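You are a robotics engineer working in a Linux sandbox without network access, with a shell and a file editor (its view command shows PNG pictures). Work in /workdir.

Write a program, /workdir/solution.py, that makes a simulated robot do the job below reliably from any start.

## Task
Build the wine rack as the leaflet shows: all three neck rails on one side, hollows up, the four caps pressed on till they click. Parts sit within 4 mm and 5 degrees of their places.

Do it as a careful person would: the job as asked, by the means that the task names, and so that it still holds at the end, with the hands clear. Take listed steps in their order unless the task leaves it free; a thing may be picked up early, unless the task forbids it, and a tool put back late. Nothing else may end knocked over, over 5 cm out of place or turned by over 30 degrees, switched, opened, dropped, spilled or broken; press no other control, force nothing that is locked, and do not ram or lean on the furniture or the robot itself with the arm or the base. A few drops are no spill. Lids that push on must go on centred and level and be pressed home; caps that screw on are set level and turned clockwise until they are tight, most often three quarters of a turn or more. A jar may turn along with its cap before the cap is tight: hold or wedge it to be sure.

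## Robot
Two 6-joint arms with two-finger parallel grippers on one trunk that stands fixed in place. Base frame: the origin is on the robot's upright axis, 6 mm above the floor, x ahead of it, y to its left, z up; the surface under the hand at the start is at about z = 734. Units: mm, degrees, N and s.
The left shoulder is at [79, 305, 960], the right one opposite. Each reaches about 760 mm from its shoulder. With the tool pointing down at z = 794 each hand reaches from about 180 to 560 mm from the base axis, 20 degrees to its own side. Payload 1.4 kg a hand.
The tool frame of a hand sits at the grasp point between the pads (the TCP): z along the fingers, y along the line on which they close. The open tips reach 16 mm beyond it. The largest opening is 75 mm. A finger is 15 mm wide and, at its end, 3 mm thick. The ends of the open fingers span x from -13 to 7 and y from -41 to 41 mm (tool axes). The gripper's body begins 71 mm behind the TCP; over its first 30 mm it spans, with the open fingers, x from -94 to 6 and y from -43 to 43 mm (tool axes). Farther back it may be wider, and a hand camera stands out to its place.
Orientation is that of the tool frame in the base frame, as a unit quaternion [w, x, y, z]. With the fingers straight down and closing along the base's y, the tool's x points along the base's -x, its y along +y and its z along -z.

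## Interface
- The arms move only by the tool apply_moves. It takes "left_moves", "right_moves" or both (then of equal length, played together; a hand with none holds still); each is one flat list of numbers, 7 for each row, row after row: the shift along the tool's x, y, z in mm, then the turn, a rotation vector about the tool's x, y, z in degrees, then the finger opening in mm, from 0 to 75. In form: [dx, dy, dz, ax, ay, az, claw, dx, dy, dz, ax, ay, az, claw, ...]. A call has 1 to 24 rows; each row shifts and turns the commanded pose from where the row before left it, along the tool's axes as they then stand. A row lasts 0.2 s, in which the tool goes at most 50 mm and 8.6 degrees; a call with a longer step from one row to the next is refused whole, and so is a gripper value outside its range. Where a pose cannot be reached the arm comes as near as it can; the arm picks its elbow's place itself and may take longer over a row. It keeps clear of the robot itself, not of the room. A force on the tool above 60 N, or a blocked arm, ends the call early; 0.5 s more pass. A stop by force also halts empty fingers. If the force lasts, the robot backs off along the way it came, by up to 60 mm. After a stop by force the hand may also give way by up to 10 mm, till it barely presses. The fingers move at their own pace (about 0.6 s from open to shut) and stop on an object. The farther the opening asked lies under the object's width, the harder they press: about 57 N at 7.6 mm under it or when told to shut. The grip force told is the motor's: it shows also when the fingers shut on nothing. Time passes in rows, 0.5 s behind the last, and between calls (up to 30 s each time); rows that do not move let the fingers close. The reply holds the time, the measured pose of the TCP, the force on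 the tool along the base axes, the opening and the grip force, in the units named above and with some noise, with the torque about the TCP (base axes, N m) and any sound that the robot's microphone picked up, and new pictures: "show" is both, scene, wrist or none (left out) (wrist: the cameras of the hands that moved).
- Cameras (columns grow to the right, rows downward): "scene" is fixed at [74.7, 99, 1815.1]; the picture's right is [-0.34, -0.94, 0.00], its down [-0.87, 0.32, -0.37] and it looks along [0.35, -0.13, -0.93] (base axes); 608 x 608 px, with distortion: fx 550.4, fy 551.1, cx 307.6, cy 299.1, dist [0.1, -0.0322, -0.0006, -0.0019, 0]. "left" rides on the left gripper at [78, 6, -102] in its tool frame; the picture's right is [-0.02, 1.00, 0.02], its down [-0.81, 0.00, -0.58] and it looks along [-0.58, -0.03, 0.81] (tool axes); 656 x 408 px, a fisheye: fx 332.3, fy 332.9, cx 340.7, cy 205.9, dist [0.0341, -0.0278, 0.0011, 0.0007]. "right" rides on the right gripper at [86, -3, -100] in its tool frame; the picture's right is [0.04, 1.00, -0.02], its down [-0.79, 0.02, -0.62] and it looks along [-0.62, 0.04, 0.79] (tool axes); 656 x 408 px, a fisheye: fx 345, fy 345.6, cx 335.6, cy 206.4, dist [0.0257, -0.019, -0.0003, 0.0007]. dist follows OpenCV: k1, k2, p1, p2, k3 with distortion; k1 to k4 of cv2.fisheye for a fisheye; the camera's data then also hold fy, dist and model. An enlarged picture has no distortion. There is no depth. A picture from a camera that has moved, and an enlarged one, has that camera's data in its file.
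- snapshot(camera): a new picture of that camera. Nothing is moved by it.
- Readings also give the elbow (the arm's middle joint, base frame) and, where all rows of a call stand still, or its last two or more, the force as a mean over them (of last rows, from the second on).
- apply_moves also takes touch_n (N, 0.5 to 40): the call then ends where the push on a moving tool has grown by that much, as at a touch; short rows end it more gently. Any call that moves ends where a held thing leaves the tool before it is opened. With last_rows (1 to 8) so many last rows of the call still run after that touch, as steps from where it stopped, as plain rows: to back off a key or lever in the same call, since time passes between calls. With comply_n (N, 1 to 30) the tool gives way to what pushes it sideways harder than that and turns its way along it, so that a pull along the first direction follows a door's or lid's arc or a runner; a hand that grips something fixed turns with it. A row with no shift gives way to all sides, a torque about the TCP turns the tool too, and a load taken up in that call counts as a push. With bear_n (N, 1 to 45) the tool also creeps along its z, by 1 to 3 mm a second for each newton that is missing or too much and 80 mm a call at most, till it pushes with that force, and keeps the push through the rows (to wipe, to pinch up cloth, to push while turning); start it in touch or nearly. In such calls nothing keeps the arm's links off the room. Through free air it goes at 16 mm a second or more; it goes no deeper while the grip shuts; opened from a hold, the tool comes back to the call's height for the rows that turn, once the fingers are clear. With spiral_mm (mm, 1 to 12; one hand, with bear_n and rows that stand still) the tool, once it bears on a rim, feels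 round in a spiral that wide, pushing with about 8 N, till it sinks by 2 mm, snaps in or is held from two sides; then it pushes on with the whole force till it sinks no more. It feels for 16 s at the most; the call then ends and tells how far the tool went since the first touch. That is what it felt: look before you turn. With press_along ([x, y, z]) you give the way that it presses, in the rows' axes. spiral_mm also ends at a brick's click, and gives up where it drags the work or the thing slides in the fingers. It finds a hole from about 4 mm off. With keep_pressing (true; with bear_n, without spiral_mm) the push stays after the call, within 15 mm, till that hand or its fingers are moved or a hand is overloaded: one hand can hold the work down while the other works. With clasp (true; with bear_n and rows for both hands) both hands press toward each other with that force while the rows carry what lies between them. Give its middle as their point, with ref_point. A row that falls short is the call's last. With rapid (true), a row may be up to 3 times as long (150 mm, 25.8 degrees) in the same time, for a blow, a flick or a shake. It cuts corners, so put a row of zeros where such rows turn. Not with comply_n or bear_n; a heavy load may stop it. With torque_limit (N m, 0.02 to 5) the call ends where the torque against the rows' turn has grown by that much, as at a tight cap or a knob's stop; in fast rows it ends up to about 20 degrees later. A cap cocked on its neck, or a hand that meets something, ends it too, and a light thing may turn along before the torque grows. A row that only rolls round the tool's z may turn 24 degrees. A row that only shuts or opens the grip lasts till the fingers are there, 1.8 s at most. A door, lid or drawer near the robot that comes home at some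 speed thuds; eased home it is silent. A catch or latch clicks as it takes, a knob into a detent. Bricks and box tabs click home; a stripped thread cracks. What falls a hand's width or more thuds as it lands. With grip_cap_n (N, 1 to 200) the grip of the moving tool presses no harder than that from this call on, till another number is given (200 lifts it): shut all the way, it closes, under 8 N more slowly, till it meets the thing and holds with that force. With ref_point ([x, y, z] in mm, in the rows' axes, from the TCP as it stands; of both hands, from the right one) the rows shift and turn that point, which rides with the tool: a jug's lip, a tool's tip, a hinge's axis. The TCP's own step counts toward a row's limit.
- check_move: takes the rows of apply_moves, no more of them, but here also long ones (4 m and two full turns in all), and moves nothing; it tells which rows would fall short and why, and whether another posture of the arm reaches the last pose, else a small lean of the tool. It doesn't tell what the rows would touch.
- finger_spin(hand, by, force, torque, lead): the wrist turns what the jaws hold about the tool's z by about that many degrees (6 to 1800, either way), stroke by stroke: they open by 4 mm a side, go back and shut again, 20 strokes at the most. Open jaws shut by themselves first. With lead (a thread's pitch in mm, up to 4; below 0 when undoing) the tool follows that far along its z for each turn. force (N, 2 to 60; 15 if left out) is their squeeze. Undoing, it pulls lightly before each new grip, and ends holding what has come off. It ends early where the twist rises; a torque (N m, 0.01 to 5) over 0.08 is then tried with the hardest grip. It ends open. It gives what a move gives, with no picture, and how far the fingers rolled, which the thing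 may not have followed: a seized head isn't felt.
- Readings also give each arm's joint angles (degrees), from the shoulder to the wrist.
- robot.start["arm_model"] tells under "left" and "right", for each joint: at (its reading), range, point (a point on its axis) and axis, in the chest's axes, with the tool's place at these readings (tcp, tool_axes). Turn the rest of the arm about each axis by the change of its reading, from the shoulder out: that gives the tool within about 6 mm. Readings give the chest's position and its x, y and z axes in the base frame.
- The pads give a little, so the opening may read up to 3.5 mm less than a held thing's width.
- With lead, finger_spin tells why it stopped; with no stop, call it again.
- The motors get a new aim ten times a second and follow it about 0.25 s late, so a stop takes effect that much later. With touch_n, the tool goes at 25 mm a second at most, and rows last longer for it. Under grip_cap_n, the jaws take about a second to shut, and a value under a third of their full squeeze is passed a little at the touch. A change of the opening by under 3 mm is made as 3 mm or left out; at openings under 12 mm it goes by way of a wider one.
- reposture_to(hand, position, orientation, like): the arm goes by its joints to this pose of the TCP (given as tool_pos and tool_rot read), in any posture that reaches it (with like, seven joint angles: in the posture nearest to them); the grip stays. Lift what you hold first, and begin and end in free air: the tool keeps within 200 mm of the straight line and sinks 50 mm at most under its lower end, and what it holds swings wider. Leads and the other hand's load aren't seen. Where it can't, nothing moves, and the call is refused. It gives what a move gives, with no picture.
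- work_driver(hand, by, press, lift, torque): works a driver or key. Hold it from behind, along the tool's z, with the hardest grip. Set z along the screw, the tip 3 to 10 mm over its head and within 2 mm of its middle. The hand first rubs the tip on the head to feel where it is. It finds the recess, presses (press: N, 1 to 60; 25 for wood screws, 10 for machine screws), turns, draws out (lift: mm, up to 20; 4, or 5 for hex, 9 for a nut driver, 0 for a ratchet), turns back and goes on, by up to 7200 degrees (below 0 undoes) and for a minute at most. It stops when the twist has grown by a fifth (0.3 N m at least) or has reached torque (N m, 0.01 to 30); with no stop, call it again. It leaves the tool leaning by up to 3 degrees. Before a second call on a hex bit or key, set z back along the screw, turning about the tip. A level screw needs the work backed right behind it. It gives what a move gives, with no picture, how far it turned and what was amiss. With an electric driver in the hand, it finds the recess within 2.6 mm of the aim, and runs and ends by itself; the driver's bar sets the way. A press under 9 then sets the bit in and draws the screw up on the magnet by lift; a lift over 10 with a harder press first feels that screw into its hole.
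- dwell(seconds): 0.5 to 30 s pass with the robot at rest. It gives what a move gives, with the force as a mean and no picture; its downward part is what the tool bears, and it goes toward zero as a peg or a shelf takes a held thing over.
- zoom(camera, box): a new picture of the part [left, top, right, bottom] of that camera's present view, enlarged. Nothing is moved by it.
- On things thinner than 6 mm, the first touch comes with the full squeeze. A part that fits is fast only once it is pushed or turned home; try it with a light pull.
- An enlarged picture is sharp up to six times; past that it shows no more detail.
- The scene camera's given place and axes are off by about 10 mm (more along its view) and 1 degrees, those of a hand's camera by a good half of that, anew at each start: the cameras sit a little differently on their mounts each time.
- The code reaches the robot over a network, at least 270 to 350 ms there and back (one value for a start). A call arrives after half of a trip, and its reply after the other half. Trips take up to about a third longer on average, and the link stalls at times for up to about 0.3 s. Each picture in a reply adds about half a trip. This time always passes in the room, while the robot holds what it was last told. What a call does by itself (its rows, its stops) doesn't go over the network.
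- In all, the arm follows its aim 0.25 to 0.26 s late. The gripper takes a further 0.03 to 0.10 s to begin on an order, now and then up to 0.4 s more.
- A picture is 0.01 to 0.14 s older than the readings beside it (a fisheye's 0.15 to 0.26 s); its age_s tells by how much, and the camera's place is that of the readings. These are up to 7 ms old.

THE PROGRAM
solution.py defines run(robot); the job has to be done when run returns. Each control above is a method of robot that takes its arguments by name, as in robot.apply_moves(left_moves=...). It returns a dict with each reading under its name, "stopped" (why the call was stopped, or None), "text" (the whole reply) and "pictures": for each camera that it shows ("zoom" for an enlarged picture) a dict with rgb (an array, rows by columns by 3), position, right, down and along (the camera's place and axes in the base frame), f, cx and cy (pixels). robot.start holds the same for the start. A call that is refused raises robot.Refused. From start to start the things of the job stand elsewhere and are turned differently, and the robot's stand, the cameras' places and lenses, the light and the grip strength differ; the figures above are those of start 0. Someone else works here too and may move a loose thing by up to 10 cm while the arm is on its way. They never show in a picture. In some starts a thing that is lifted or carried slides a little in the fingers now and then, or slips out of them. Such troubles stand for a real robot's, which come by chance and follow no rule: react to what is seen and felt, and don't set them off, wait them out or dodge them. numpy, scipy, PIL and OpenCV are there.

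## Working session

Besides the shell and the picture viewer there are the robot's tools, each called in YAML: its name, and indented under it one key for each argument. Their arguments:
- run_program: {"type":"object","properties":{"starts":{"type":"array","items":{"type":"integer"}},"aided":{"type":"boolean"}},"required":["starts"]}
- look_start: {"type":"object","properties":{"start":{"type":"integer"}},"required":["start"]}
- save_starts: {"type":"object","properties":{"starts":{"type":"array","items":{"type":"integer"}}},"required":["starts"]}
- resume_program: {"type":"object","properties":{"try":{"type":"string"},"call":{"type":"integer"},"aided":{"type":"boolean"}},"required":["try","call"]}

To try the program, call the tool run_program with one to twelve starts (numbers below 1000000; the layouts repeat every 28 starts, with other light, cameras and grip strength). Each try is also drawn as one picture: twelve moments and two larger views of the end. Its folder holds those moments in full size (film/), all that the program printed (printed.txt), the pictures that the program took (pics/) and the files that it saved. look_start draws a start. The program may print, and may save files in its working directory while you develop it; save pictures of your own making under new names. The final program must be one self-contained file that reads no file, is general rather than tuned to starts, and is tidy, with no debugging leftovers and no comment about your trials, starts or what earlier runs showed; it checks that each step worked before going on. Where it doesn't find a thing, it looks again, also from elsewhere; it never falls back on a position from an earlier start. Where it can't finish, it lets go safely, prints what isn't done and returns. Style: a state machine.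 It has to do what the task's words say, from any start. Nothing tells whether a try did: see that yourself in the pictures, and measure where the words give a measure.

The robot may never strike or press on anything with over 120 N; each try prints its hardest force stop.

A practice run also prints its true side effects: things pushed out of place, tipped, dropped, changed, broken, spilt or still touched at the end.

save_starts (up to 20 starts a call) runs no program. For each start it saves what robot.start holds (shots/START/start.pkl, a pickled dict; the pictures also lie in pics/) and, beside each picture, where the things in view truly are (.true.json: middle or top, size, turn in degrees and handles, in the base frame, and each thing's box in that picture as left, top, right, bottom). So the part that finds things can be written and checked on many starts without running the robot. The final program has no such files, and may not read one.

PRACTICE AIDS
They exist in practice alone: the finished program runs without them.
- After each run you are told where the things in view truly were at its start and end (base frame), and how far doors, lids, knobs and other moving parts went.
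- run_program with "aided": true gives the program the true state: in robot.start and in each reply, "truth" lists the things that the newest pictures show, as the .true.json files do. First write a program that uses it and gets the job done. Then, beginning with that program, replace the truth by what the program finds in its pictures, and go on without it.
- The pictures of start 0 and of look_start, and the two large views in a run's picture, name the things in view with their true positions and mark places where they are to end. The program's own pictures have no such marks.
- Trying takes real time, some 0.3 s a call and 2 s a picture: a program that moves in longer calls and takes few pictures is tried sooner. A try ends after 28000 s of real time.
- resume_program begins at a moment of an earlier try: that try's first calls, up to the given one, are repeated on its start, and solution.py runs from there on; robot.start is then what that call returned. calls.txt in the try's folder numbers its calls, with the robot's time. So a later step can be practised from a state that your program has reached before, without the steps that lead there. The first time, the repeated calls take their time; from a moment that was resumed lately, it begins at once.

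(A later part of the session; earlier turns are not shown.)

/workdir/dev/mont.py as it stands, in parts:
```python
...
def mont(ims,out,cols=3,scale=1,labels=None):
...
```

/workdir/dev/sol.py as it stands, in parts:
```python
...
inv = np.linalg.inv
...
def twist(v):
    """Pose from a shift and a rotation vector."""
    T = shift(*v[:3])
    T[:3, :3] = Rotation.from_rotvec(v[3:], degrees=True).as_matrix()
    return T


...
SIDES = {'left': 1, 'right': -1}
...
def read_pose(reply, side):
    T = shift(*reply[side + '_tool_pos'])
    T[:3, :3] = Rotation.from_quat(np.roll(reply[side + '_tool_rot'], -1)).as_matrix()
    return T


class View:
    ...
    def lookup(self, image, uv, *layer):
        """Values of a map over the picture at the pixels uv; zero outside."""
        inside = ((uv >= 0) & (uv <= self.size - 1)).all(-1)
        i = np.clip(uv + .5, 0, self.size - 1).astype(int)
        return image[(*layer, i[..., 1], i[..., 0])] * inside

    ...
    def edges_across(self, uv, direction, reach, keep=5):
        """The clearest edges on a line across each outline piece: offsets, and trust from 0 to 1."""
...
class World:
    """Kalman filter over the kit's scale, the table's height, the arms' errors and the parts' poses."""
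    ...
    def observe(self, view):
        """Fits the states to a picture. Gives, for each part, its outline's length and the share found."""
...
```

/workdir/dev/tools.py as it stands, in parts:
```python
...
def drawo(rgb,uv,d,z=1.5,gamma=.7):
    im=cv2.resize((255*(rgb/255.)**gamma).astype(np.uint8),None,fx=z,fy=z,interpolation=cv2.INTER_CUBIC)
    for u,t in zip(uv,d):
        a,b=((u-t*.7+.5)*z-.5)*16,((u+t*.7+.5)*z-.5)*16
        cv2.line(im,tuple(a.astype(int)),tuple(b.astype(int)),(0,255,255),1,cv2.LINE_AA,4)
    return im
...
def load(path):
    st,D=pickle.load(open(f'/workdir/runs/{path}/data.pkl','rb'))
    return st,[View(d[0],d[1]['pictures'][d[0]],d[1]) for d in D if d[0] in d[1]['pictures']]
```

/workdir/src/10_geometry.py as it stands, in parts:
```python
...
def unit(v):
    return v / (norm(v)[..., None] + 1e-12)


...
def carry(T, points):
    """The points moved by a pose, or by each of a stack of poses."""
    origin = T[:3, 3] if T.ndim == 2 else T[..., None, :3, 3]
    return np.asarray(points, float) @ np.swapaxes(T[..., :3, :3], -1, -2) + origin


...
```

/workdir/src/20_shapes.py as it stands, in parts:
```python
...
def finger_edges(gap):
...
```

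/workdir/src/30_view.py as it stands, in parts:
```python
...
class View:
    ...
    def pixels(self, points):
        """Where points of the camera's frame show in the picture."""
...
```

```bash
cd /workdir && cat dev/build.py dev/tools.py dev/mont.py dev/t8.py dev/head2.py; cat solution.py | tail -60
```

```text
import glob,sys
src='\n\n'.join(open(f).read().strip('\n')+'\n' for f in sorted(glob.glob('/workdir/src/*.py')))
open('/workdir/dev/sol.py','w').write(src)
if len(sys.argv)>1:
    tail=''.join('\n\n'+open(f'/workdir/dev/{"debug_tail" if a=="dbg" else a}.py').read() for a in sys.argv[1:] if a!='final')
    open('/workdir/solution.py','w').write(src+tail)
import os
os.environ['OMP_NUM_THREADS']=os.environ['OPENBLAS_NUM_THREADS']='1'
from sol import *
import pickle,json,time,sys
from mont import mont
np.set_printoptions(suppress=True,precision=2,linewidth=200)
KIND={'wine rack base':'base','rack upright':'upright'}
def truth(n):
    T={}
    for c in ['scene','left','right']:
        for t in json.load(open(f'/workdir/shots/{n%28}/pics/000_{c}.true.json'))['things']: T[(t['name'],tuple(t['centre']))]=t
    T=list(T.values())
    s=np.mean([t['size'][0]/SHAPES[KIND.get(t['name'],t['name'])].size[0] for t in T if 'upr' not in t['name']])
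    return [(KIND.get(t['name'],t['name']),shift(*t['centre'][:2],t['foot_top_z'][0])@turn('z',t['yaw'])) for t in T],s
def drawo(rgb,uv,d,z=1.5,gamma=.7):
    im=cv2.resize((255*(rgb/255.)**gamma).astype(np.uint8),None,fx=z,fy=z,interpolation=cv2.INTER_CUBIC)
    for u,t in zip(uv,d):
        a,b=((u-t*.7+.5)*z-.5)*16,((u+t*.7+.5)*z-.5)*16
        cv2.line(im,tuple(a.astype(int)),tuple(b.astype(int)),(0,255,255),1,cv2.LINE_AA,4)
    return im
def draw(w,v,z=1.5):
    o=w.outline(v);return drawo(v.rgb,o.uv,o.direction,z)
def load(path):
    st,D=pickle.load(open(f'/workdir/runs/{path}/data.pkl','rb'))
    return st,[View(d[0],d[1]['pictures'][d[0]],d[1]) for d in D if d[0] in d[1]['pictures']]
import sys,numpy as np
from PIL import Image,ImageDraw
def mont(ims,out,cols=3,scale=1,labels=None):
    ims=[Image.fromarray(i) if isinstance(i,np.ndarray) else Image.open(i).convert('RGB') for i in ims]
    ims=[i.resize((int(i.width*scale),int(i.height*scale)),Image.LANCZOS) for i in ims]
    w=max(i.width for i in ims);h=max(i.height for i in ims)
    W=Image.new('RGB',(w*min(cols,len(ims)),h*((len(ims)+cols-1)//cols)))
    for k,i in enumerate(ims):
        if labels: ImageDraw.Draw(i).text((3,3),str(labels[k]),fill=(255,255,0))
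        W.paste(i,((k%cols)*w,(k//cols)*h))
    W.save(out)
if __name__=='__main__':
    mont(sys.argv[3:],'/workdir/v/a.png',int(sys.argv[1]),float(sys.argv[2]),[a.split('/')[-1] for a in sys.argv[3:]])
from tools import *
ims=[]
for n in (12,8):
    st,V=load(f'007_start{n}');parts,s=truth(n)
    w=World({h:read_pose(st,h) for h in SIDES});w.x[TABLE]=parts[0][1][2,3]-TABLE_HEIGHT;w.pin([TABLE])
    for k,T in parts: w.add(k,T,[.5,.5,.5*(k=='upright'),0,0,.5])
    for i,v in enumerate(V[:44]):
        t=time.time();w.moved(v.side,v.reading);H=w.hand(v.side);a=w.observe(v);L=np.array(list(a.values()))
        if i%22 in(0,1,2,3,5,10,20): print(i,round(time.time()-t,2),untwist(inv(H)@w.hand(v.side)),round(L[:,0]@L[:,1]/L[:,0].sum(),2),round(w.scale,4),round(s,4))
    print([w.x[w.arm[h]['mount']] for h in SIDES])
import numpy as np
from scipy.spatial.transform import Rotation as Rot
LIM=np.array([[-148,173],[-88,118],[2,175],[-88,88],[2,178],[-118,118.]])
def Rz(a):
    c,s=np.cos(np.radians(a)),np.sin(np.radians(a)); return np.array([[c,-s,0],[s,c,0],[0,0,1.]])
def Ry(a):
    c,s=np.cos(np.radians(a)),np.sin(np.radians(a)); return np.array([[c,0,s],[0,1,0],[-s,0,c]])
def tool(yaw,tilt): return Rz(yaw)@Ry(180-tilt)
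def ik(side,p,R):
    sg=1 if side=='left' else -1
    w=p-166.3*R[:,2]-44*R[:,0]-np.array([60,300*sg,960.])
    a=np.arctan2(w[1],w[0]); L=Rz(-np.degrees(a))@R
    pitch=np.arctan2(L[0,2],L[2,2])%(2*np.pi)
    q5=90+np.degrees(np.arcsin(L[1,2]))*sg
    n=np.array([np.cos(pitch),0,-np.sin(pitch)])
    q6=np.degrees(np.arctan2(-n@L[:,1],n@L[:,0]))*-sg
    r=np.hypot(w[0],w[1])-20-74*np.sin(pitch); z=w[2]-74*np.cos(pitch)
    d=np.hypot(r,z); c=(d*d-264**2-252.24**2)/(2*264*252.24)
    if abs(c)>1: return None
    b=np.arccos(c); q2=np.arctan2(r,z)-np.arctan2(252.24*np.sin(b),264+252.24*np.cos(b))
    q2=np.degrees(q2);q3=np.degrees(b)+13.76
    return np.array([-sg*np.degrees(a),q2,q3,np.degrees(pitch)-q2-q3,q5,q6])
def margin(side,p,R):
    q=ik(side,np.array(p,float),R)
    if q is None: return -99
    return min(np.min(q-LIM[:,0]),np.min(LIM[:,1]-q),q[2]-25)
import numpy as np, cv2
def pose(R=np.eye(3),p=(0,0,0)):
    T=np.eye(4);T[:3,:3]=R;T[:3,3]=p;return T
inv=np.linalg.inv
def ap(T,P): return P@T[:3,:3].T+T[:3,3]
def unit(v): return v/(np.linalg.norm(v,axis=-1,keepdims=True)+1e-12)
def twist(v): return pose(Rot.from_rotvec(v[3:],degrees=True).as_matrix(),v[:3])
def untwist(T): return np.r_[T[:3,3],Rot.from_matrix(T[:3,:3]).as_rotvec(degrees=True)]
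class View:
    def __init__(s,p):
        s.rgb=p['rgb'];s.f=np.array([p['f'],p.get('fy',p['f'])]);s.c=np.array([p['cx'],p['cy']]);s.k=p.get('dist');s.fish=p.get('model')=='fisheye'
        s.T=pose(Rot.from_matrix(np.c_[p['right'],p['down'],p['along']]).as_matrix(),p['position']); s.T0=s.T.copy()
        r,g,b=np.moveaxis(s.rgb.astype(np.float32),2,0)
        s.img=np.dstack([.35*r+.5*g+.15*b,1.5*(r-g),.7*(g-b)])
        s.block=np.zeros(r.shape,bool)
    def px(s,P):
        if not s.fish: return P[...,:2]/np.maximum(P[...,2:],1e-3)*s.f+s.c
        r=np.hypot(P[...,0],P[...,1])+1e-9;t=np.arctan2(r,P[...,2]);t=np.minimum(t,1.5)
        return P[...,:2]*(t*np.polyval([*s.k[::-1],1],t*t)/r)[...,None]*s.f+s.c
    def ray(s,uv):
        m=(uv-s.c)/s.f
        if not s.fish: return unit(np.concatenate([m,np.ones_like(m[...,:1])],-1))
        d=np.linalg.norm(m,axis=-1,keepdims=True)+1e-9;t=d
        for i in range(6): t=d/np.polyval([*s.k[::-1],1],t*t)
        return np.concatenate([m/d*np.sin(t),np.cos(t)],-1)
class Prism:
    "top profile z(x) extruded over y, flat bottom"
    def __init__(s,xs,zs,w,counts=None,step=6):
        s.xs,s.zs,s.w=np.array(xs,float),np.array(zs,float),w/2
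        V=np.c_[np.r_[xs[0],xs,xs[-1]],np.zeros(len(xs)+2),np.r_[0,zs,0]]
        D=np.roll(V,-1,0)-V;N=unit(np.cross(D,[0,1,0]));E=[];Y=np.array([0,1.,0])
        def line(a,b,n1,n2):
            n=max(1,int(np.linalg.norm(b-a)/step+.37))
            for u in (np.arange(n)+.5)/n: E.append([a+u*(b-a),unit(b-a),n1,n2])
        for i in range(len(V)):
            for sg in(-1,1): line(V[i]+sg*s.w*Y,V[i]+D[i]+sg*s.w*Y,N[i],sg*Y)
            if N[i]@N[i-1]<.93: line(V[i]-s.w*Y,V[i]+s.w*Y,N[i],N[i-1])
        s.E=np.array(E)
    def edges(s,eye): return s.E
    def hides(s,eye,P):
        d=eye-P;L=np.linalg.norm(d,axis=1,keepdims=True);d=d/L+1e-9
        a=(np.array([s.xs[0],-s.w,0])-P)/d;b=(np.array([s.xs[-1],s.w,s.zs.max()])-P)/d
        t0=np.maximum(np.minimum(a,b).max(1),1.);t1=np.minimum(np.maximum(a,b).min(1),L[:,0]);h=t0<t1
        if len(s.xs)>2 and h.any():
            Q=P[h,None]+d[h,None]*np.linspace(t0[h],t1[h],9).T[...,None]
            h[h]=(Q[...,2]<np.interp(Q[...,0],s.xs,s.zs)).any(1)
        return h
def ring(xy,r,z,n1,n2,n=16):
    a=(np.arange(n)+.5)*2*np.pi/n;u=np.c_[np.cos(a),np.sin(a),0*a];Z=np.array([0,0,1.])
    return np.stack([np.r_[xy,z]+r*u,np.cross(Z,u),n1[0]*u+n1[1]*Z,n2[0]*u+n2[1]*Z],1)
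class Lathe:
    def __init__(s,xy,prof,step=5):
        s.o=np.r_[xy,0.];s.prof=np.array(prof,float);D=np.diff(s.prof,axis=0);s.step=step
        s.N=np.vstack([[0,-1],unit(np.c_[D[:,1],-D[:,0]]),[0,1]])
        s.E=np.concatenate([ring(xy,r,z,s.N[i],s.N[i+1]) for i,(r,z) in enumerate(s.prof)])
    def edges(s,eye):
        e=eye-s.o;d=np.hypot(e[0],e[1]);az=np.arctan2(e[1],e[0]);out=[s.E]
        for a,b,n in zip(s.prof,s.prof[1:],s.N[1:]):
            if n[0]<.1: continue
            c=(a[0]+n[1]/n[0]*(a[1]-e[2]))/d
            if abs(c)>=1: continue
            m=max(1,int(np.linalg.norm(b-a)/s.step+.37));rz=a+((np.arange(m)+.5)/m)[:,None]*(b-a)
            for sg in(-1,1):
                t=az+sg*np.arccos(c);B=np.array([[np.cos(t),np.sin(t),0],[0,0,1]]);P=s.o+rz@B;v=unit(eye-P)
                out.append(np.stack([P,np.tile(unit(b-a)@B,(m,1)),unit(n@B+v),unit(n@B-v)],1))
        return np.concatenate(out)
    def hides(s,eye,P):
        d=eye-P;L=np.linalg.norm(d,axis=1);d=d/L[:,None]+1e-9;Q=P-s.o;h=np.zeros(len(P),bool)
        tc=-(Q[:,:2]*d[:,:2]).sum(1)/(d[:,:2]**2).sum(1)
        for a,b in zip(s.prof,s.prof[1:]):
            if b[1]<=a[1]: continue
            ta,tb=(a[1]-Q[:,2])/d[:,2],(b[1]-Q[:,2])/d[:,2]
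            t0=np.maximum(np.minimum(ta,tb),.7);t1=np.minimum(np.maximum(ta,tb),L)
            for t in (np.clip(tc,t0,t1),t0,t1):
                X=Q+d*t[:,None]; h|=(t0<t1)&(np.hypot(X[:,0],X[:,1])<np.interp(X[:,2],[a[1],b[1]],[a[0],b[0]])-.1)
        return h
class Hole:
    def __init__(s,xy,r,z): s.E=ring(xy,r,z,(0,1),(0,1))
    def edges(s,eye): return s.E
    def hides(s,eye,P): return np.zeros(len(P),bool)
G=dict(bl=135,bw=194,bt=16,px=112,py=78,pr=6.5,ph=76,ch=1.5,chz=2,rl=130,rw=22,rh=34,hr=7.5,bx=50,bhw=35,bd=14,nx=50,nhw=16,nd=7,ur=11,ub=68,uh=128,tl=97,tw=22,th=12,cr=13.5,c1=14,c2=22,cr2=6,hz=8)
def shape(kind,g):
    class A: pass
    a=A();a.__dict__.update(g)
    if kind=='base': return [Prism([-a.bl,a.bl],[a.bt]*2,a.bw)]+[Lathe((i*a.px,j*a.py),[(a.pr,a.bt),(a.pr,a.ph-a.chz),(a.pr-a.ch,a.ph)]) for i in(-1,1) for j in(-1,1)]
    if kind in('neck','bottle'):
        c,hw,d=(a.nx,a.nhw,a.nd) if kind=='neck' else (a.bx,a.bhw,a.bd)
        R=(hw*hw+d*d)/2/d;x=np.linspace(-hw,hw,9 if kind=='neck' else 13);z=a.rh-d+R-np.sqrt(R*R-x*x)
        return [Prism(np.r_[-a.rl,x-c,x+c,a.rl],np.r_[a.rh,z,z,a.rh],a.rw)]+[Hole((i*a.px,0),a.hr,a.rh) for i in(-1,1)]
    if kind=='tie': return [Prism([-a.tl,a.tl],[a.th]*2,a.tw)]+[Hole((i*a.py,0),a.hr,a.th) for i in(-1,1)]
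    if kind=='upright': return [Lathe((0,0),[(a.ur,0),(a.ur,a.ub),(a.pr,a.ub),(a.pr,a.uh-a.chz),(a.pr-a.ch,a.uh)])]
    if kind=='cap': return [Lathe((0,0),[(a.cr,0),(a.cr,a.c1),(a.cr2,a.c2)])]
def samples(v,parts,shapes,s):
    "parts: list of (kind,T). returns dict"
    out=[];S=np.diag([s,s,s,1])
    Ts=[inv(v.T)@T@S for k,T in parts];Is=[inv(T) for T in Ts];h,w=v.rgb.shape[:2]
    for i,(k,T) in enumerate(parts):
        eye=Is[i][:3,3]
        E=np.concatenate([so.edges(eye) for so in shapes[k]]);d=unit(eye-E[:,0])
        a,b=(E[:,2]*d).sum(1),(E[:,3]*d).sum(1)
        P=ap(Ts[i],E[:,0]);uv=v.px(P);t=v.px(ap(Ts[i],E[:,0]+.1*E[:,1]))-uv
        ok=(np.maximum(a,b)>.05)&(uv>3).all(1)&(uv<[w-4,h-4]).all(1)&(np.abs((E[:,1]*d).sum(1))<.97)
        ok[ok]=~v.block[uv[ok,1].astype(int),uv[ok,0].astype(int)]
        out.append(np.c_[np.full(len(E),i),np.arange(len(E)),E[:,0],P,uv,unit(t),np.minimum(a,b)<0][ok])
    O=np.concatenate(out)
    for i,(k,T) in enumerate(parts):
        for so in shapes[k]: O=O[~so.hides(Is[i][:3,3],ap(Is[i],O[:,5:8]))]
    return dict(part=O[:,0].astype(int),idx=O[:,1].astype(int),X=O[:,2:5],P=O[:,5:8],uv=O[:,8:10],t=O[:,10:12],sil=O[:,12]>0)
def measure(v,S,rng,thr=2.5):
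    uv,t=S['uv'],S['t'];n=np.c_[-t[:,1],t[:,0]];d=np.arange(-rng-2,rng+2.1,.5)
    pr=0
    for a in(-2,-1,0,1,2):
        Q=(uv[:,None]+a*t[:,None]+d[None,:,None]*n[:,None]).astype(np.float32)
        pr=pr+cv2.remap(v.img,Q[...,0],Q[...,1],cv2.INTER_CUBIC,borderMode=cv2.BORDER_REPLICATE)/5
    from scipy.ndimage import gaussian_filter1d
    g=np.linalg.norm(gaussian_filter1d(pr,1.4,axis=1,order=1),axis=2)*2
    m=g[:,1:-1];pk=(m>g[:,:-2])&(m>=g[:,2:])&(m>thr)&(np.abs(d[1:-1])<=rng)
    sc=pk*np.minimum(m,12)*np.exp(-.5*(d[1:-1]/(rng*.5))**2)
    k=sc.argmax(1)+1;i=np.arange(len(k));a,b,c=g[i,k-1],g[i,k],g[i,k+1]
    off=d[k]+.25*(a-c)/(a-2*b+c-1e-9);ok=sc.max(1)>0;off=np.where(ok,off,0)
    m=uv+off[:,None]*n
    S['off']=off;S['m']=m;S['w']=ok*np.minimum(b/10,1);S['n']=unit(np.cross(v.ray(m-t),v.ray(m+t)));return S
def draw(v,S,z=2,gain=1.4):
    im=cv2.resize(np.clip(v.rgb*gain,0,255).astype(np.uint8),None,fx=z,fy=z,interpolation=cv2.INTER_CUBIC)
    for u,t in zip(S['uv'],S['t']):
        a,b=((u-t*1.+.5)*z-.5)*16,((u+t*1.+.5)*z-.5)*16
        cv2.line(im,tuple(a.astype(int)),tuple(b.astype(int)),(0,255,255),1,cv2.LINE_AA,4)
    return im
def fitcam(v,parts,shapes,s,rngs=(16,12,8,6,4,3,2,2)):
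    for rng in rngs:
        S=measure(v,samples(v,parts,shapes,s),rng)
        P,n=S['P'],S['n'];k=v.f[0]/np.linalg.norm(P,axis=1);r=(P*n).sum(1)*k
        J=-np.c_[n,np.cross(P,n)*np.pi/180]*k[:,None];x=np.zeros(6);L=np.diag(1/np.array([3,3,3,2,2,2.])**2)*rng
        for it in range(6):
            w=S['w']/(1+((r+J@x)/(rng*.25))**2)**2
            x=-np.linalg.solve(J.T@(J*w[:,None])+L,J.T@(w*r))
        v.T=v.T@twist(x)
    return S
def coarse(v,parts,shapes,s,span=7):
    gx=cv2.Sobel(cv2.GaussianBlur(v.img,(0,0),1),-1,1,0)/8;gy=cv2.Sobel(cv2.GaussianBlur(v.img,(0,0),1),-1,0,1)/8
    M=[]
    for a in np.arange(8)*np.pi/8:
        m=np.linalg.norm(-np.sin(a)*gx+np.cos(a)*gy,axis=2)-1.5*np.linalg.norm(np.cos(a)*gx+np.sin(a)*gy,axis=2)
        M.append(cv2.GaussianBlur(cv2.dilate(np.clip(m,0,8)*~v.block,np.ones((5,5))),(0,0),2))
    M=np.array(M);S=samples(v,parts,shapes,s);k=S['sil'];b=np.round(np.arctan2(S['t'][k,1],S['t'][k,0])/np.pi*8).astype(int)%8
    C=np.array([(a,b_,c) for a in np.arange(-span,span+.1,.7) for b_ in np.arange(-span,span+.1,.7) for c in (-4,-2,0,2,4)])
    uv=v.px(S['P'][k]@Rot.from_rotvec(C,degrees=True).as_matrix()).round().astype(int)
    sc=M[b,np.clip(uv[...,1],0,407),np.clip(uv[...,0],0,655)].mean(1)
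    v.T=v.T@twist(np.r_[0,0,0,C[sc.argmax()]])
KIND={'wine rack base':'base','neck rail':'neck','bottle rail':'bottle','rack upright':'upright','side tie':'tie'}
def truth(n):
    import json
    T={}
    for c in ['scene','left','right']:
        for t in json.load(open(f'/workdir/shots/{n}/pics/000_{c}.true.json'))['things']: T[(t['name'],tuple(t['centre']))]=t
    T=list(T.values())
    s=np.mean([t['size'][0]/{'base':270,'neck':260,'tie':194}[KIND[t['name']]] for t in T if KIND[t['name']] in('base','neck','tie')])
    return [(KIND[t['name']],pose(Rz(t['yaw']),[*t['centre'][:2],t['foot_top_z'][0]])) for t in T],s
np.set_printoptions(suppress=True,precision=2,linewidth=200)
import time, json, pickle
class Hand:
    def __init__(s,robot,side):
        s.robot,s.side=robot,side; s.take(robot.start); s.cp,s.cR=s.p.copy(),s.R.copy(); s.gap=75
    def take(s,r):
        s.r=r; s.p=np.array(r[s.side+'_tool_pos']); s.R=Rot.from_quat(r[s.side+'_tool_rot'],scalar_first=True).as_matrix()
        s.q=np.delete(r[s.side+'_joint angles'],2); s.F=np.array(r[s.side+'_force'])
    def go(s,p=None,R=None,gap=None,step=45,rest=0,show='none',**kw):
        p=s.cp if p is None else np.array(p,float); R=s.cR if R is None else R
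        if gap is not None: s.gap=gap
        rv=Rot.from_matrix(s.cR.T@R).as_rotvec(degrees=True); d=p-s.cp
        n=int(max(1,np.ceil(np.linalg.norm(d)/step),np.ceil(np.linalg.norm(rv)/8)))
        rows=[];M=s.cR
        for i in range(n):
            rows.append([*(M.T@d/n),*(rv/n),s.gap]); M=M@Rot.from_rotvec(rv/n,degrees=True).as_matrix()
        rows+=[[0]*6+[s.gap]]*rest
        for i in range(0,len(rows),24):
            r=s.robot.apply_moves(**{s.side+'_moves':[float(x) for x in np.ravel(rows[i:i+24])]},show=show if i+24>=len(rows) else 'none',**kw)
        s.cp,s.cR=p,R; s.take(r)
        print(s.side[0],r['clock'],'cmd',p,'err',s.p-p,Rot.from_matrix(s.R@R.T).as_rotvec(degrees=True),'F',s.F,'gap',r[s.side+'_finger_gap'],r[s.side+'_grip_force'],r['stopped'] or '')
        return r
np.set_printoptions(suppress=True,precision=1,linewidth=200)
G.update({'bl': 135, 'bw': 194, 'bt': 17, 'px': 112, 'py': 80, 'pr': 6, 'ph': 76, 'ch': 1.8, 'chz': 2, 'rw': 22, 'rh': 34, 'hr': 6.3, 'bhw': 32, 'bd': 16, 'nhw': 15.5, 'nd': 10, 'ur': 11, 'ub': 70, 'cr': 12.5, 'c1': 14.7, 'c2': 21.4, 'cr2': 6})
SH={k:shape(k,G) for k in ['base','neck','bottle','upright','tie','cap']}
def setup(robot):
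    T=robot.start['truth']
    s=np.mean([t['size'][0]/{'base':270,'neck':260,'tie':194}[KIND[t['name']]] for t in T if KIND[t['name']] in('base','neck','tie')])
    return [(KIND[t['name']],pose(Rz(t['yaw']),[*t['centre'][:2],t['foot_top_z'][0]])) for t in T],s
import numpy as np
from scipy.spatial.transform import Rotation as Rot
LIM=np.array([[-148,173],[-88,118],[2,175],[-88,88],[2,178],[-118,118.]])
def Rz(a):
    c,s=np.cos(np.radians(a)),np.sin(np.radians(a)); return np.array([[c,-s,0],[s,c,0],[0,0,1.]])
def Ry(a):
    c,s=np.cos(np.radians(a)),np.sin(np.radians(a)); return np.array([[c,0,s],[0,1,0],[-s,0,c]])
def tool(yaw,tilt): return Rz(yaw)@Ry(180-tilt)
def ik(side,p,R):
    sg=1 if side=='left' else -1
    w=p-166.3*R[:,2]-44*R[:,0]-np.array([60,300*sg,960.])
    a=np.arctan2(w[1],w[0]); L=Rz(-np.degrees(a))@R
    pitch=np.arctan2(L[0,2],L[2,2])%(2*np.pi)
    q5=90+np.degrees(np.arcsin(L[1,2]))*sg
    n=np.array([np.cos(pitch),0,-np.sin(pitch)])
    q6=np.degrees(np.arctan2(-n@L[:,1],n@L[:,0]))*-sg
    r=np.hypot(w[0],w[1])-20-74*np.sin(pitch); z=w[2]-74*np.cos(pitch)
    d=np.hypot(r,z); c=(d*d-264**2-252.24**2)/(2*264*252.24)
    if abs(c)>1: return None
    b=np.arccos(c); q2=np.arctan2(r,z)-np.arctan2(252.24*np.sin(b),264+252.24*np.cos(b))
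    q2=np.degrees(q2);q3=np.degrees(b)+13.76
    return np.array([-sg*np.degrees(a),q2,q3,np.degrees(pitch)-q2-q3,q5,q6])
def margin(side,p,R):
    q=ik(side,np.array(p,float),R)
    if q is None: return -99
    return min(np.min(q-LIM[:,0]),np.min(LIM[:,1]-q),q[2]-25)
import time, json, pickle
class Hand:
    def __init__(s,robot,side):
        s.robot,s.side=robot,side; s.take(robot.start); s.cp,s.cR=s.p.copy(),s.R.copy(); s.gap=75
    def take(s,r):
        s.r=r; s.p=np.array(r[s.side+'_tool_pos']); s.R=Rot.from_quat(r[s.side+'_tool_rot'],scalar_first=True).as_matrix()
        s.q=np.delete(r[s.side+'_joint angles'],2); s.F=np.array(r[s.side+'_force'])
    def go(s,p=None,R=None,gap=None,step=45,rest=0,show='none',**kw):
        p=s.cp if p is None else np.array(p,float); R=s.cR if R is None else R
        if gap is not None: s.gap=gap
        rv=Rot.from_matrix(s.cR.T@R).as_rotvec(degrees=True); d=p-s.cp
        n=int(max(1,np.ceil(np.linalg.norm(d)/step),np.ceil(np.linalg.norm(rv)/8)))
        rows=[];M=s.cR
        for i in range(n):
            rows.append([*(M.T@d/n),*(rv/n),s.gap]); M=M@Rot.from_rotvec(rv/n,degrees=True).as_matrix()
        rows+=[[0]*6+[s.gap]]*rest
        for i in range(0,len(rows),24):
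            r=s.robot.apply_moves(**{s.side+'_moves':[float(x) for x in np.ravel(rows[i:i+24])]},show=show if i+24>=len(rows) else 'none',**kw)
        s.cp,s.cR=p,R; s.take(r)
        print(s.side[0],r['clock'],'cmd',p,'err',s.p-p,Rot.from_matrix(s.R@R.T).as_rotvec(degrees=True),'F',s.F,'gap',r[s.side+'_finger_gap'],r[s.side+'_grip_force'],r['stopped'] or '')
        return r
np.set_printoptions(suppress=True,precision=1,linewidth=200)
def run(robot):
    L,Rr=Hand(robot,'left'),Hand(robot,'right');D=[]
    for h,sg in((L,1),(Rr,-1)): h.go((260,sg*330,985),tool(0,0))
    for h,sg in((L,1),(Rr,-1)):
        for x,y,z,yaw,tilt,gap in [(260,330,985,0,0,14),(340,360,980,70,0,75),(400,340,970,0,3,14),(420,150,980,-25,12,75),(280,130,985,-20,0,14),(340,150,980,-90,0,14),(340,340,980,-80,0,75)]:
            r=h.go((x,sg*y,z),tool(sg*yaw,tilt),gap,rest=2,show='wrist'); D.append((h.side,r,''))
        h.go((200,sg*340,1000),tool(0,0))
    pickle.dump((robot.start,D),open('data.pkl','wb'))
    print('\n'*3000)
```

View /workdir/start0/pics/000_scene.png

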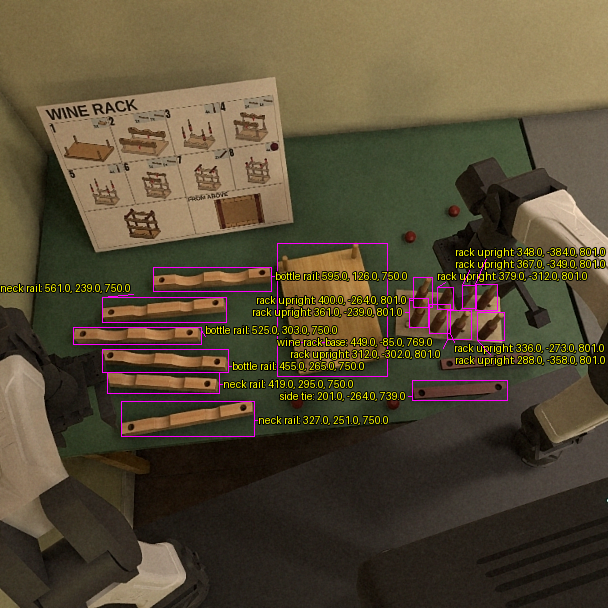

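```bash
cd /workdir/dev && python build.py && cat > t9.py <<'E'
from tools import *
st,V=load('008_start0')
mont([v.rgb for v in V],'/workdir/v/a.png',4,.7,list(range(14)))
E
python t9.py
```

```text
(no output)
```

View /workdir/v/a.png

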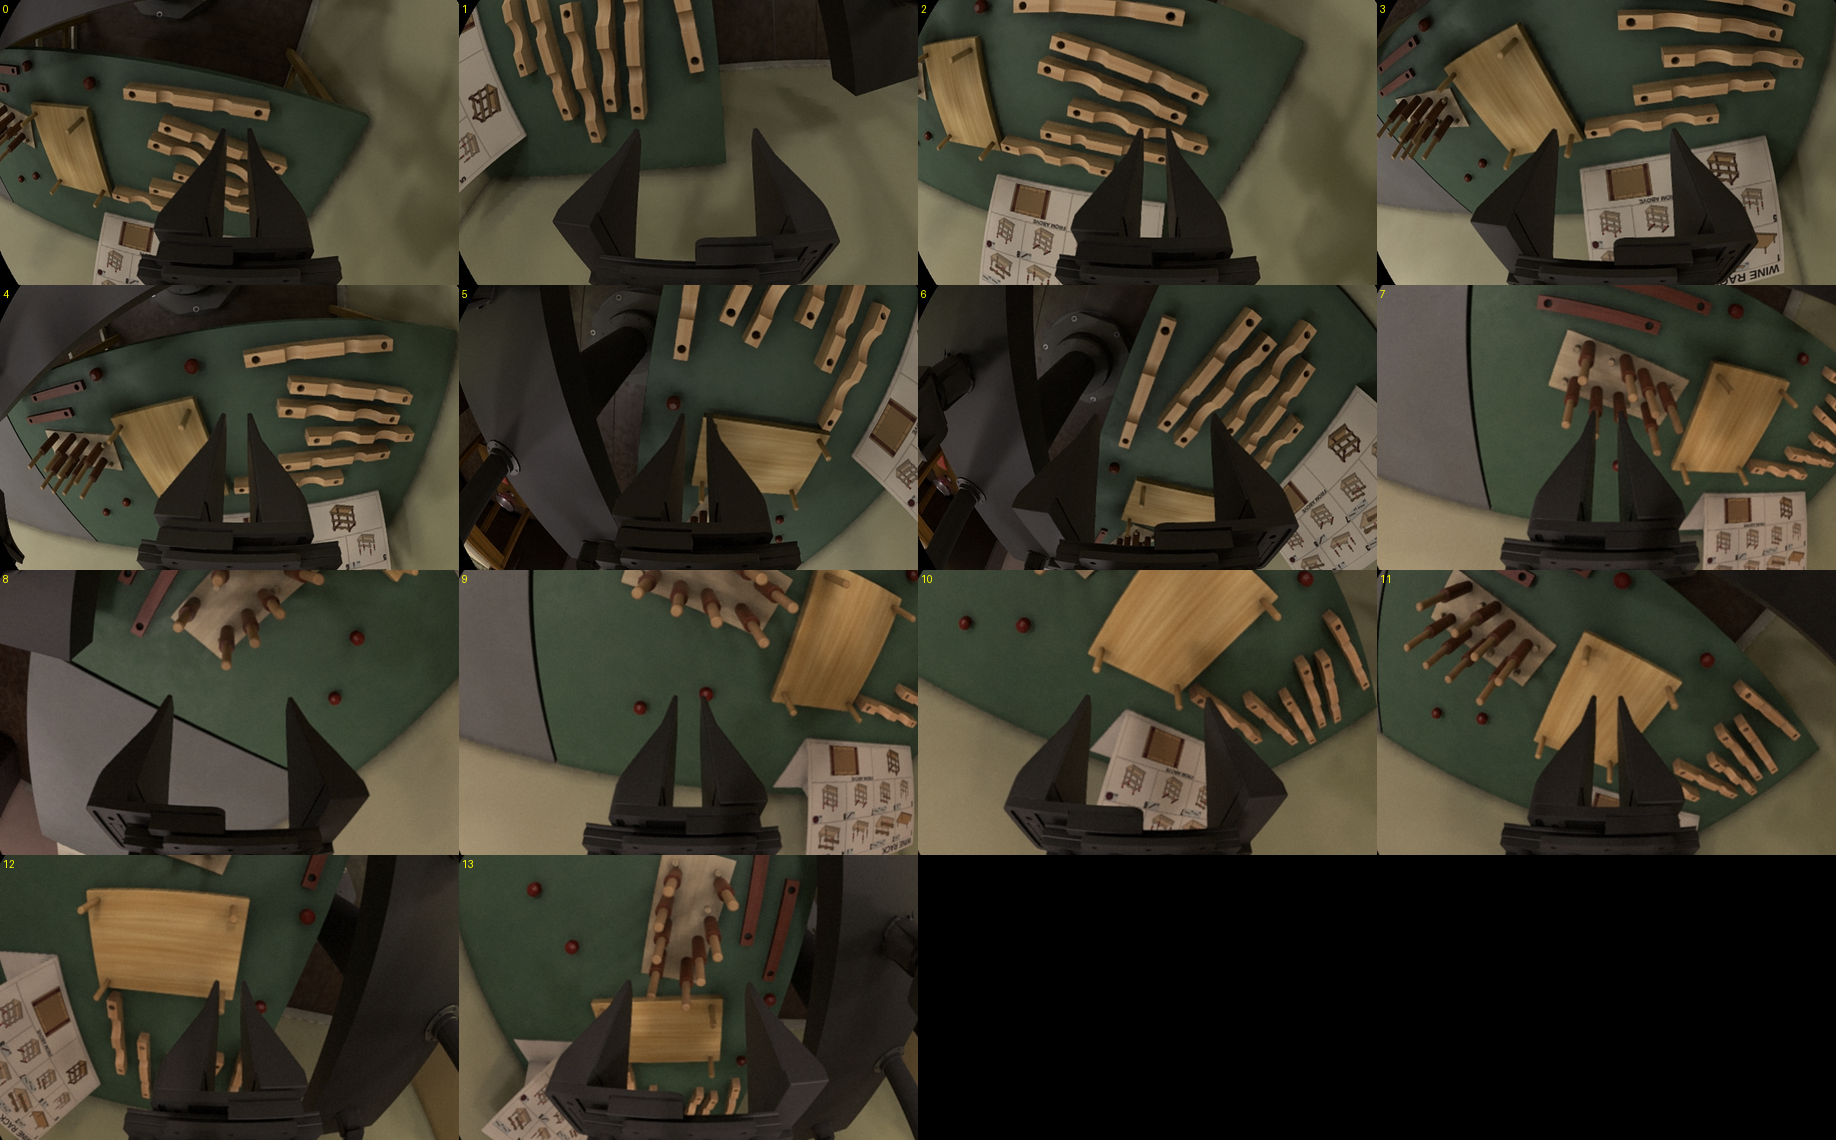

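```bash
cd /workdir/dev && cat > t9.py <<'E'
from tools import *
ims=[]
for n in (12,8):
  st,V=load(f'007_start{n}')
  for side in SIDES:
    W=[v for v in V if v.side==side]
    print([round(v.gap) for v in W],[v.fisheye is None for v in W])
    W=[v for v in W if v.gap>70 and v.fisheye is not None]
    m=np.mean([v.rgb for v in W],0)
    v=W[0];M=inv(v.reading)@v.pose
    E=finger_edges(v.gap);uv=v.pixels(carry(inv(M),E[:,0]));d=unit(v.pixels(carry(inv(M),E[:,0]+E[:,1]))-uv)
    ims.append(drawo(m[150:,90:590],uv-(90,150),d,2,.6))
mont(ims,'/workdir/v/a.png',2,1)
E
python t9.py
```

```text
[75, 75, 75, 75, 75, 75, 75, 75, 75, 75, 75, 75, 75, 75, 75, 75, 75, 75, 75, 75, 75, 75] [False, False, False, False, False, False, False, False, False, False, False, False, False, False, False, False, False, False, False, False, False, False]
[75, 75, 75, 75, 75, 75, 75, 75, 75, 75, 75, 75, 75, 75, 75, 75, 75, 75, 75, 75, 75, 75] [False, False, False, False, False, False, False, False, False, False, False, False, False, False, False, False, False, False, False, False, False, False]
[75, 75, 75, 75, 75, 75, 75, 75, 75, 75, 75, 75, 75, 75, 75, 75, 75, 75, 75, 75, 75, 75, 50, 50, 12, 50] [False, False, False, False, False, False, False, False, False, False, False, False, False, False, False, False, False, False, False, False, False, False, False, False, False, False]
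[75, 75, 75, 75, 75, 75, 75, 75, 75, 75, 75, 75, 75, 75, 75, 75, 75, 75, 75, 75, 75, 75] [False, False, False, False, False, False, False, False, False, False, False, False, False, False, False, False, False, False, False, False, False, False]
```

View /workdir/v/a.png

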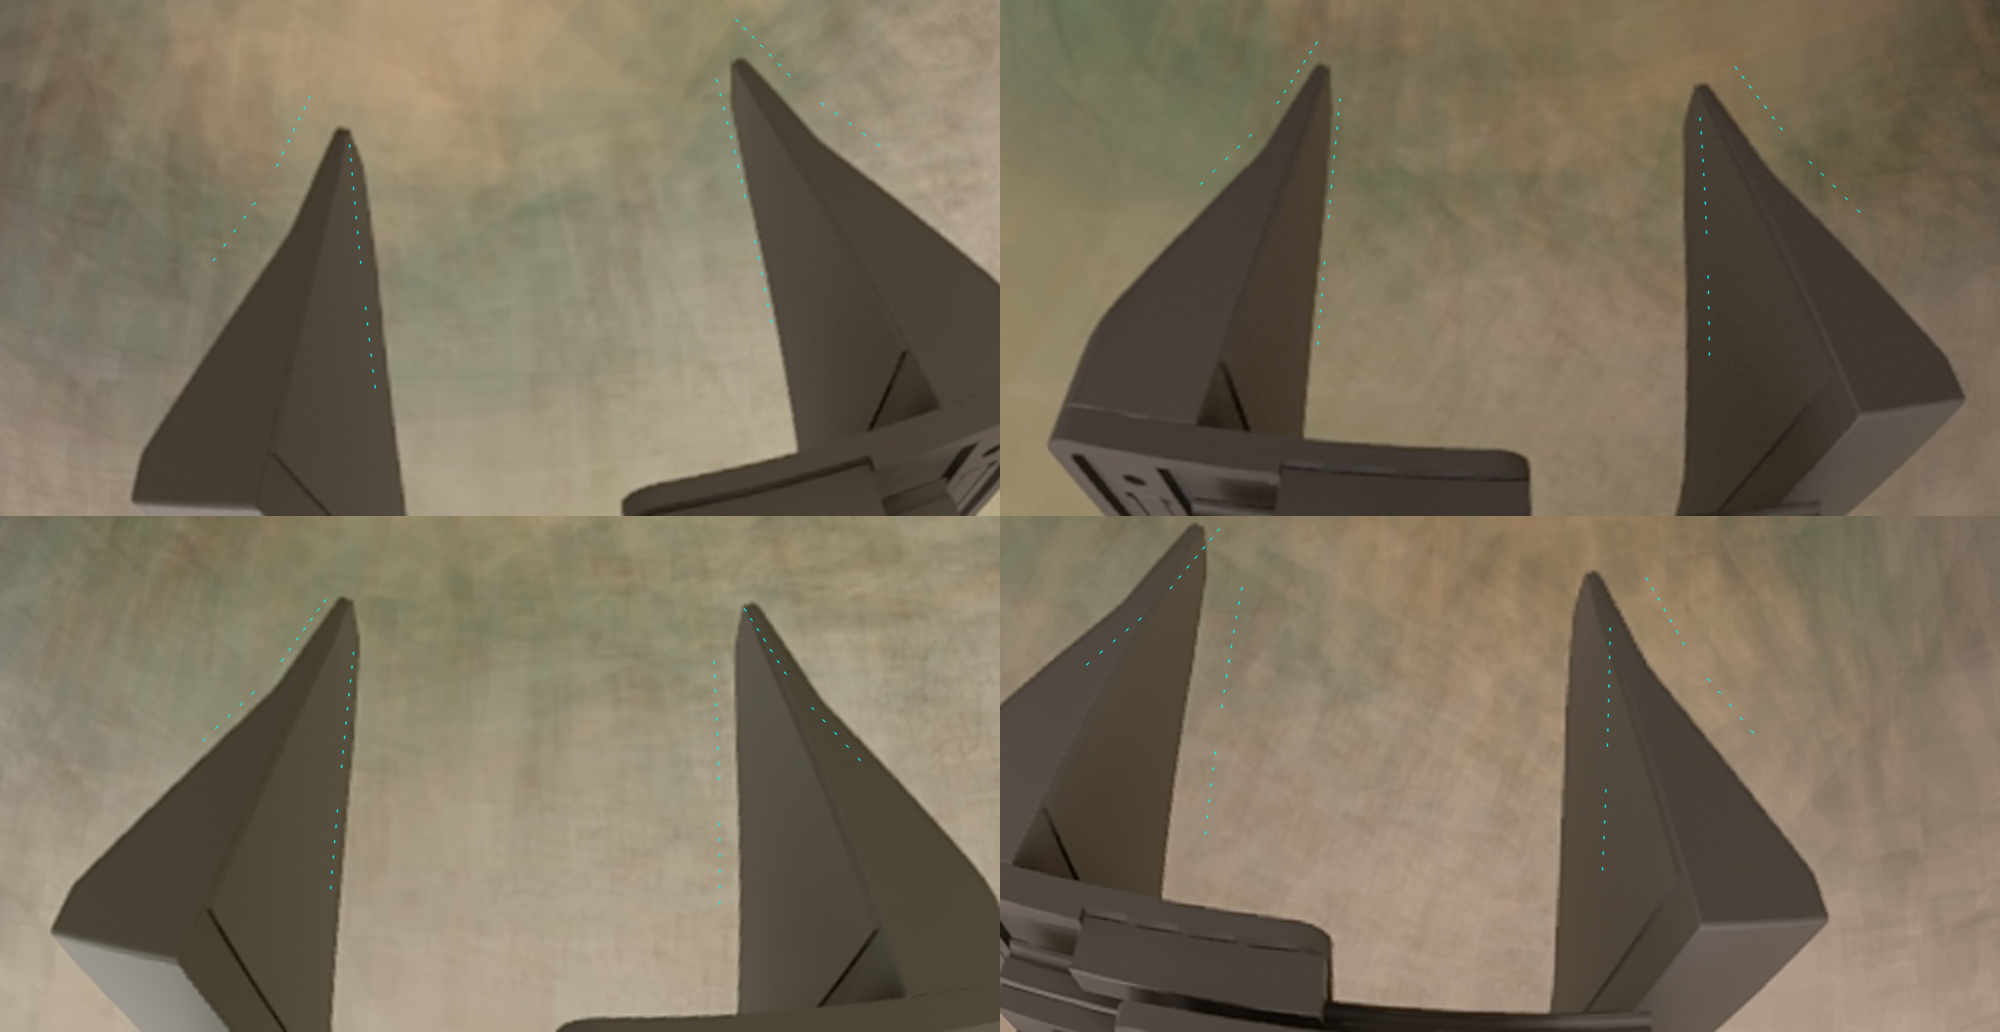

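```bash
cd /workdir/dev && cat > t10.py <<'E'
from tools import *
import sol,glob,copy
from scipy.optimize import least_squares
cams=[]
for p in sorted(glob.glob('/workdir/runs/00[78]*')):
  st,V=load(p.split('/')[-1])
  for side in SIDES:
    vs=[]
    for g in (75,14):
        W=[v for v in V if v.side==side and abs(v.gap-g)<1.5]
        if len(W)<3: continue
        v=copy.copy(W[0]);v.rgb=np.mean([u.rgb for u in W],0);v.gap=np.mean([u.gap for u in W]);vs.append(v)
    w=World({h:read_pose(st,h) for h in SIDES});w.observe(vs[0])
    print(p[-11:],side,w.x[w.arm[side]['mount']],w.mounts[side][:3,3],[round(v.gap,2) for v in vs])
    cams.append([w.mounts[side],w.x[w.arm[side]['mount']].copy(),vs])
def edges(g,gap):
    A,B,C=np.r_[g[0],g[1],16],np.r_[g[2:5]],np.r_[g[5:7],-42];D,E=np.r_[g[7:9],16],np.r_[g[9:11],-42]
    out=[]
    for s in (-1,1):
        for a,b,n in((A,B,8),(B,C,10),(D,E,16)):
            a,b=(a+gap/2*Y)*(1,s,1),(b+gap/2*Y)*(1,s,1)
            out+=[[a+u*(b-a),unit(b-a)] for u in np.linspace(.12,.88,n)]
    return np.array(out)
g=np.array([6.5,3,5.5,8.2,-11.4,4.7,21.2,-5,0,-43.5,0])
sd=np.array([5,5,8,.6,.6,.6])
for it,rng in enumerate((5,4,3,2)):
    meas=[]
    for M,x,vs in cams:
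        m=[]
        for v in vs:
            E=edges(g,v.gap);T=inv(M@twist(x));uv=v.pixels(carry(T,E[:,0]));d=unit(v.pixels(carry(T,E[:,0]+.1*E[:,1]))-uv)
            off,tr=v.edges_across(uv,d,rng);n=d[:,::-1]*(-1,1)
            m.append((uv+off[:,:1]*n,n,tr[:,0]*v.lookup(np.ones((408,656)),uv+(0,5))))
        meas.append(m)
    def res(p):
        r=[]
        for i,(M,x,vs) in enumerate(cams):
            x=p[11+6*i:17+6*i];r.append(x/sd*.5);T=inv(M@twist(x))
            for v,(m,n,w) in zip(vs,meas[i]):
                e=((v.pixels(carry(T,edges(p[:11],v.gap)[:,0]))-m)*n).sum(1)*w
                r.append(e/(1+e*e/.25)**.25)
        return np.concatenate(r)
    s=least_squares(res,np.r_[g,np.concatenate([c[1] for c in cams])],max_nfev=6)
    g=s.x[:11]
    for i,c in enumerate(cams): c[1]=s.x[11+6*i:17+6*i]
    print(g,np.std(s.fun),np.sqrt(np.diag(inv(s.jac.T@s.jac))[:11])*.5)
print(s.x[11:].reshape(-1,6),s.x[11:].reshape(-1,6).std(0))
E
time python t10.py
```

```text
/007_start1 left [-1.88 -5.   -6.52  0.47 -0.42  0.17] [  75.86   11.67 -102.08] [np.float64(75.0)]
/007_start1 right [ 5.26  1.85 10.38  0.52  0.59  0.32] [  82.95  -10.52 -100.4 ] [np.float64(75.0)]
007_start12 left [-3.   -6.78 -1.55  0.61 -0.25 -0.21] [  80.79    2.6  -103.44] [np.float64(75.0)]
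007_start12 right [ 0.76 -4.5  -5.81  0.16  0.69  0.36] [  78.04  -16.35 -101.71] [np.float64(75.0)]
007_start17 left [ 8.49  0.34  4.72  0.36 -0.11 -0.74] [  82.9    13.01 -103.2 ] [np.float64(75.0)]
007_start17 right [-4.72  1.19 -0.09  0.09  0.07  0.1 ] [  84.43  -16.9  -103.86] [np.float64(75.0)]
/007_start8 left [-2.44 -0.79  4.14  0.06  0.03  0.21] [  83.3     0.51 -101.18] [np.float64(75.0)]
/007_start8 right [ 7.54  0.63 -1.65  0.3   0.29 -0.03] [  81.53   -3.85 -105.12] [np.float64(75.0)]
/008_start0 left [ -0.21   0.86 -13.98   0.2   -0.07   0.13] [  76.76    5.55 -101.68] [np.float64(74.7), np.float64(13.7)]
/008_start0 right [  2.62   4.95 -12.04   0.49   0.04  -0.21] [  87.05   -5.84 -101.59] [np.float64(75.0), np.float64(14.05)]
/008_start1 left [-2.06 -4.98 -6.52  0.47 -0.42  0.18] [  75.96   11.77 -102.06] [np.float64(75.0), np.float64(13.8)]
/008_start1 right [ 5.22  2.12 10.52  0.55  0.6   0.31] [  83.26  -10.06 -100.25] [np.float64(74.87), np.float64(13.92)]
008_start12 left [-3.01 -6.67 -2.1   0.6  -0.26 -0.19] [  80.84    2.61 -102.77] [np.float64(74.83), np.float64(13.75)]
008_start12 right [ 0.77 -4.08 -5.96  0.2   0.6   0.26] [  78.16  -16.06 -101.49] [np.float64(74.83), np.float64(13.75)]
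008_start14 left [ 1.18 -0.87 -3.04  0.17 -0.03  0.15] [  86.08    3.23 -103.69] [np.float64(74.67), np.float64(13.72)]
008_start14 right [ 9.12  0.98  4.34  0.22  0.09 -0.59] [  77.15   -8.75 -101.09] [np.float64(74.83), np.float64(14.0)]
008_start17 left [ 7.22 -2.1   4.88 -0.4   0.36  0.39] [  82.84   12.77 -102.85] [np.float64(74.93), np.float64(13.85)]
008_start17 right [-4.43  1.09 -0.07  0.15  0.15  0.23] [  84.12  -17.18 -103.81] [np.float64(74.67), np.float64(14.0)]
008_start19 left [-2.58  0.96 -1.72  0.35 -0.18  0.44] [ 79.98  11.88 -99.42] [np.float64(74.93), np.float64(14.25)]
008_start19 right [ 4.8   0.71  0.98 -0.2   0.28  0.02] [  88.27   -8.03 -104.58] [np.float64(75.0), np.float64(14.1)]
/008_start2 left [ 2.25 -1.2   7.45 -0.01 -0.23  0.03] [  85.16   12.27 -100.64] [np.float64(74.63), np.float64(14.0)]
/008_start2 right [5.85 1.21 8.09 0.21 0.81 0.27] [  85.84  -15.12 -101.53] [np.float64(74.77), np.float64(13.85)]
008_start23 left [  2.33   1.84 -16.76   0.04  -0.41  -0.41] [  82.76    2.42 -101.19] [np.float64(74.93), np.float64(14.32)]
008_start23 right [1.11 2.17 8.24 0.16 0.28 0.14] [  83.47   -7.79 -103.9 ] [np.float64(74.83), np.float64(13.65)]
008_start26 left [ 0.99  1.83 -0.15  0.37  0.04  0.41] [  84.86    2.83 -102.21] [np.float64(74.8), np.float64(13.95)]
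008_start26 right [ 5.38 -0.22 -1.98  0.11  0.65  0.13] [ 81.93 -15.79 -99.77] [np.float64(74.9), np.float64(14.15)]
/008_start7 left [-2.15  5.33  6.3   0.2  -0.41 -0.38] [ 83.08   8.04 -99.35] [np.float64(74.63), np.float64(14.3)]
/008_start7 right [-0.23 -0.39 -7.35  0.27  0.31 -0.08] [  79.77   -8.97 -102.58] [np.float64(74.83), np.float64(14.18)]
[  5.48   2.46   5.64   7.65 -13.54   5.81  19.46  -3.49  -0.64 -54.13   2.17] 0.2675021967587678 [1.2  0.23 1.18 0.04 1.18 1.18 0.51 1.63 0.03 1.59 0.03]
[  5.57   2.4    5.71   7.66 -13.72   5.89  19.37  -2.96  -0.72 -55.23   2.46] 0.2275488397751131 [1.21 0.24 1.2  0.04 1.34 1.19 0.56 1.99 0.08 1.98 0.07]
[  5.58   2.39   5.72   7.67 -13.76   5.89  19.36  -2.97  -0.71 -55.2    2.45] 0.2227531285696779 [1.21 0.24 1.2  0.04 1.34 1.19 0.56 2.02 0.08 2.02 0.08]
[  5.59   2.39   5.72   7.67 -13.78   5.9   19.35  -2.93  -0.71 -55.26   2.47] 0.2162616345575194 [1.21 0.24 1.2  0.04 1.34 1.19 0.56 2.02 0.08 2.02 0.08]
[[ -3.    -4.46  -5.91   0.31   0.1    0.14]
 [  4.46   2.31  11.45   0.42   0.83   0.08]
 [ -3.31  -6.29  -0.88   0.37  -0.06  -0.3 ]
 [  1.21  -3.69  -4.91   0.14   0.45   0.21]
 [  7.67   0.76   5.3    0.14   0.31  -0.45]
 [ -4.26   1.73   0.83  -0.1   -0.19  -0.28]
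 [ -1.51  -0.78   4.91  -0.36  -0.29   0.4 ]
 [  5.88   0.34  -1.21  -0.18   0.81  -0.35]
 [ -0.95   0.65 -13.42  -0.3    0.21   0.03]
 [  3.97   5.88 -11.72   0.44  -0.43  -0.07]
 [ -3.35  -4.4   -5.77   0.38   0.16   0.1 ]
 [  4.23   2.64  11.54   0.47   0.93   0.07]
 [ -3.19  -5.91  -1.57   0.47  -0.1   -0.23]
 [  1.5   -3.47  -5.27   0.06   0.25   0.19]
 [  0.67  -0.87  -2.46  -0.31   0.25   0.12]
 [ 11.37   1.04   5.38  -0.1   -0.8   -0.25]
 [  7.55   0.82   4.93   0.12   0.32  -0.7 ]
 [ -3.69   1.49   0.73  -0.1   -0.2   -0.1 ]
 [ -3.32   1.26  -0.82   0.14   0.14   0.42]
 [  5.56   0.32   1.66  -0.84  -0.06   0.07]
 [  1.89  -0.74   8.55  -0.27   0.06   0.34]
 [  7.21   1.78   8.61   0.05   0.27   0.47]
 [  4.07   1.77 -16.26  -0.43  -0.92  -0.12]
 [  1.16   2.23   9.18  -0.17   0.21   0.05]
 [  0.46   2.1    0.57   0.1    0.33   0.42]
 [  7.89  -0.36  -1.44  -0.4   -0.3    0.4 ]
 [ -1.87   5.4    7.45  -0.12  -0.46  -0.23]
 [  0.52   0.16  -6.96   0.06  -0.05   0.01]] [4.27 2.94 7.13 0.32 0.43 0.29]
real	1m48.536s
user	1m48.056s
sys	0m0.516s
```

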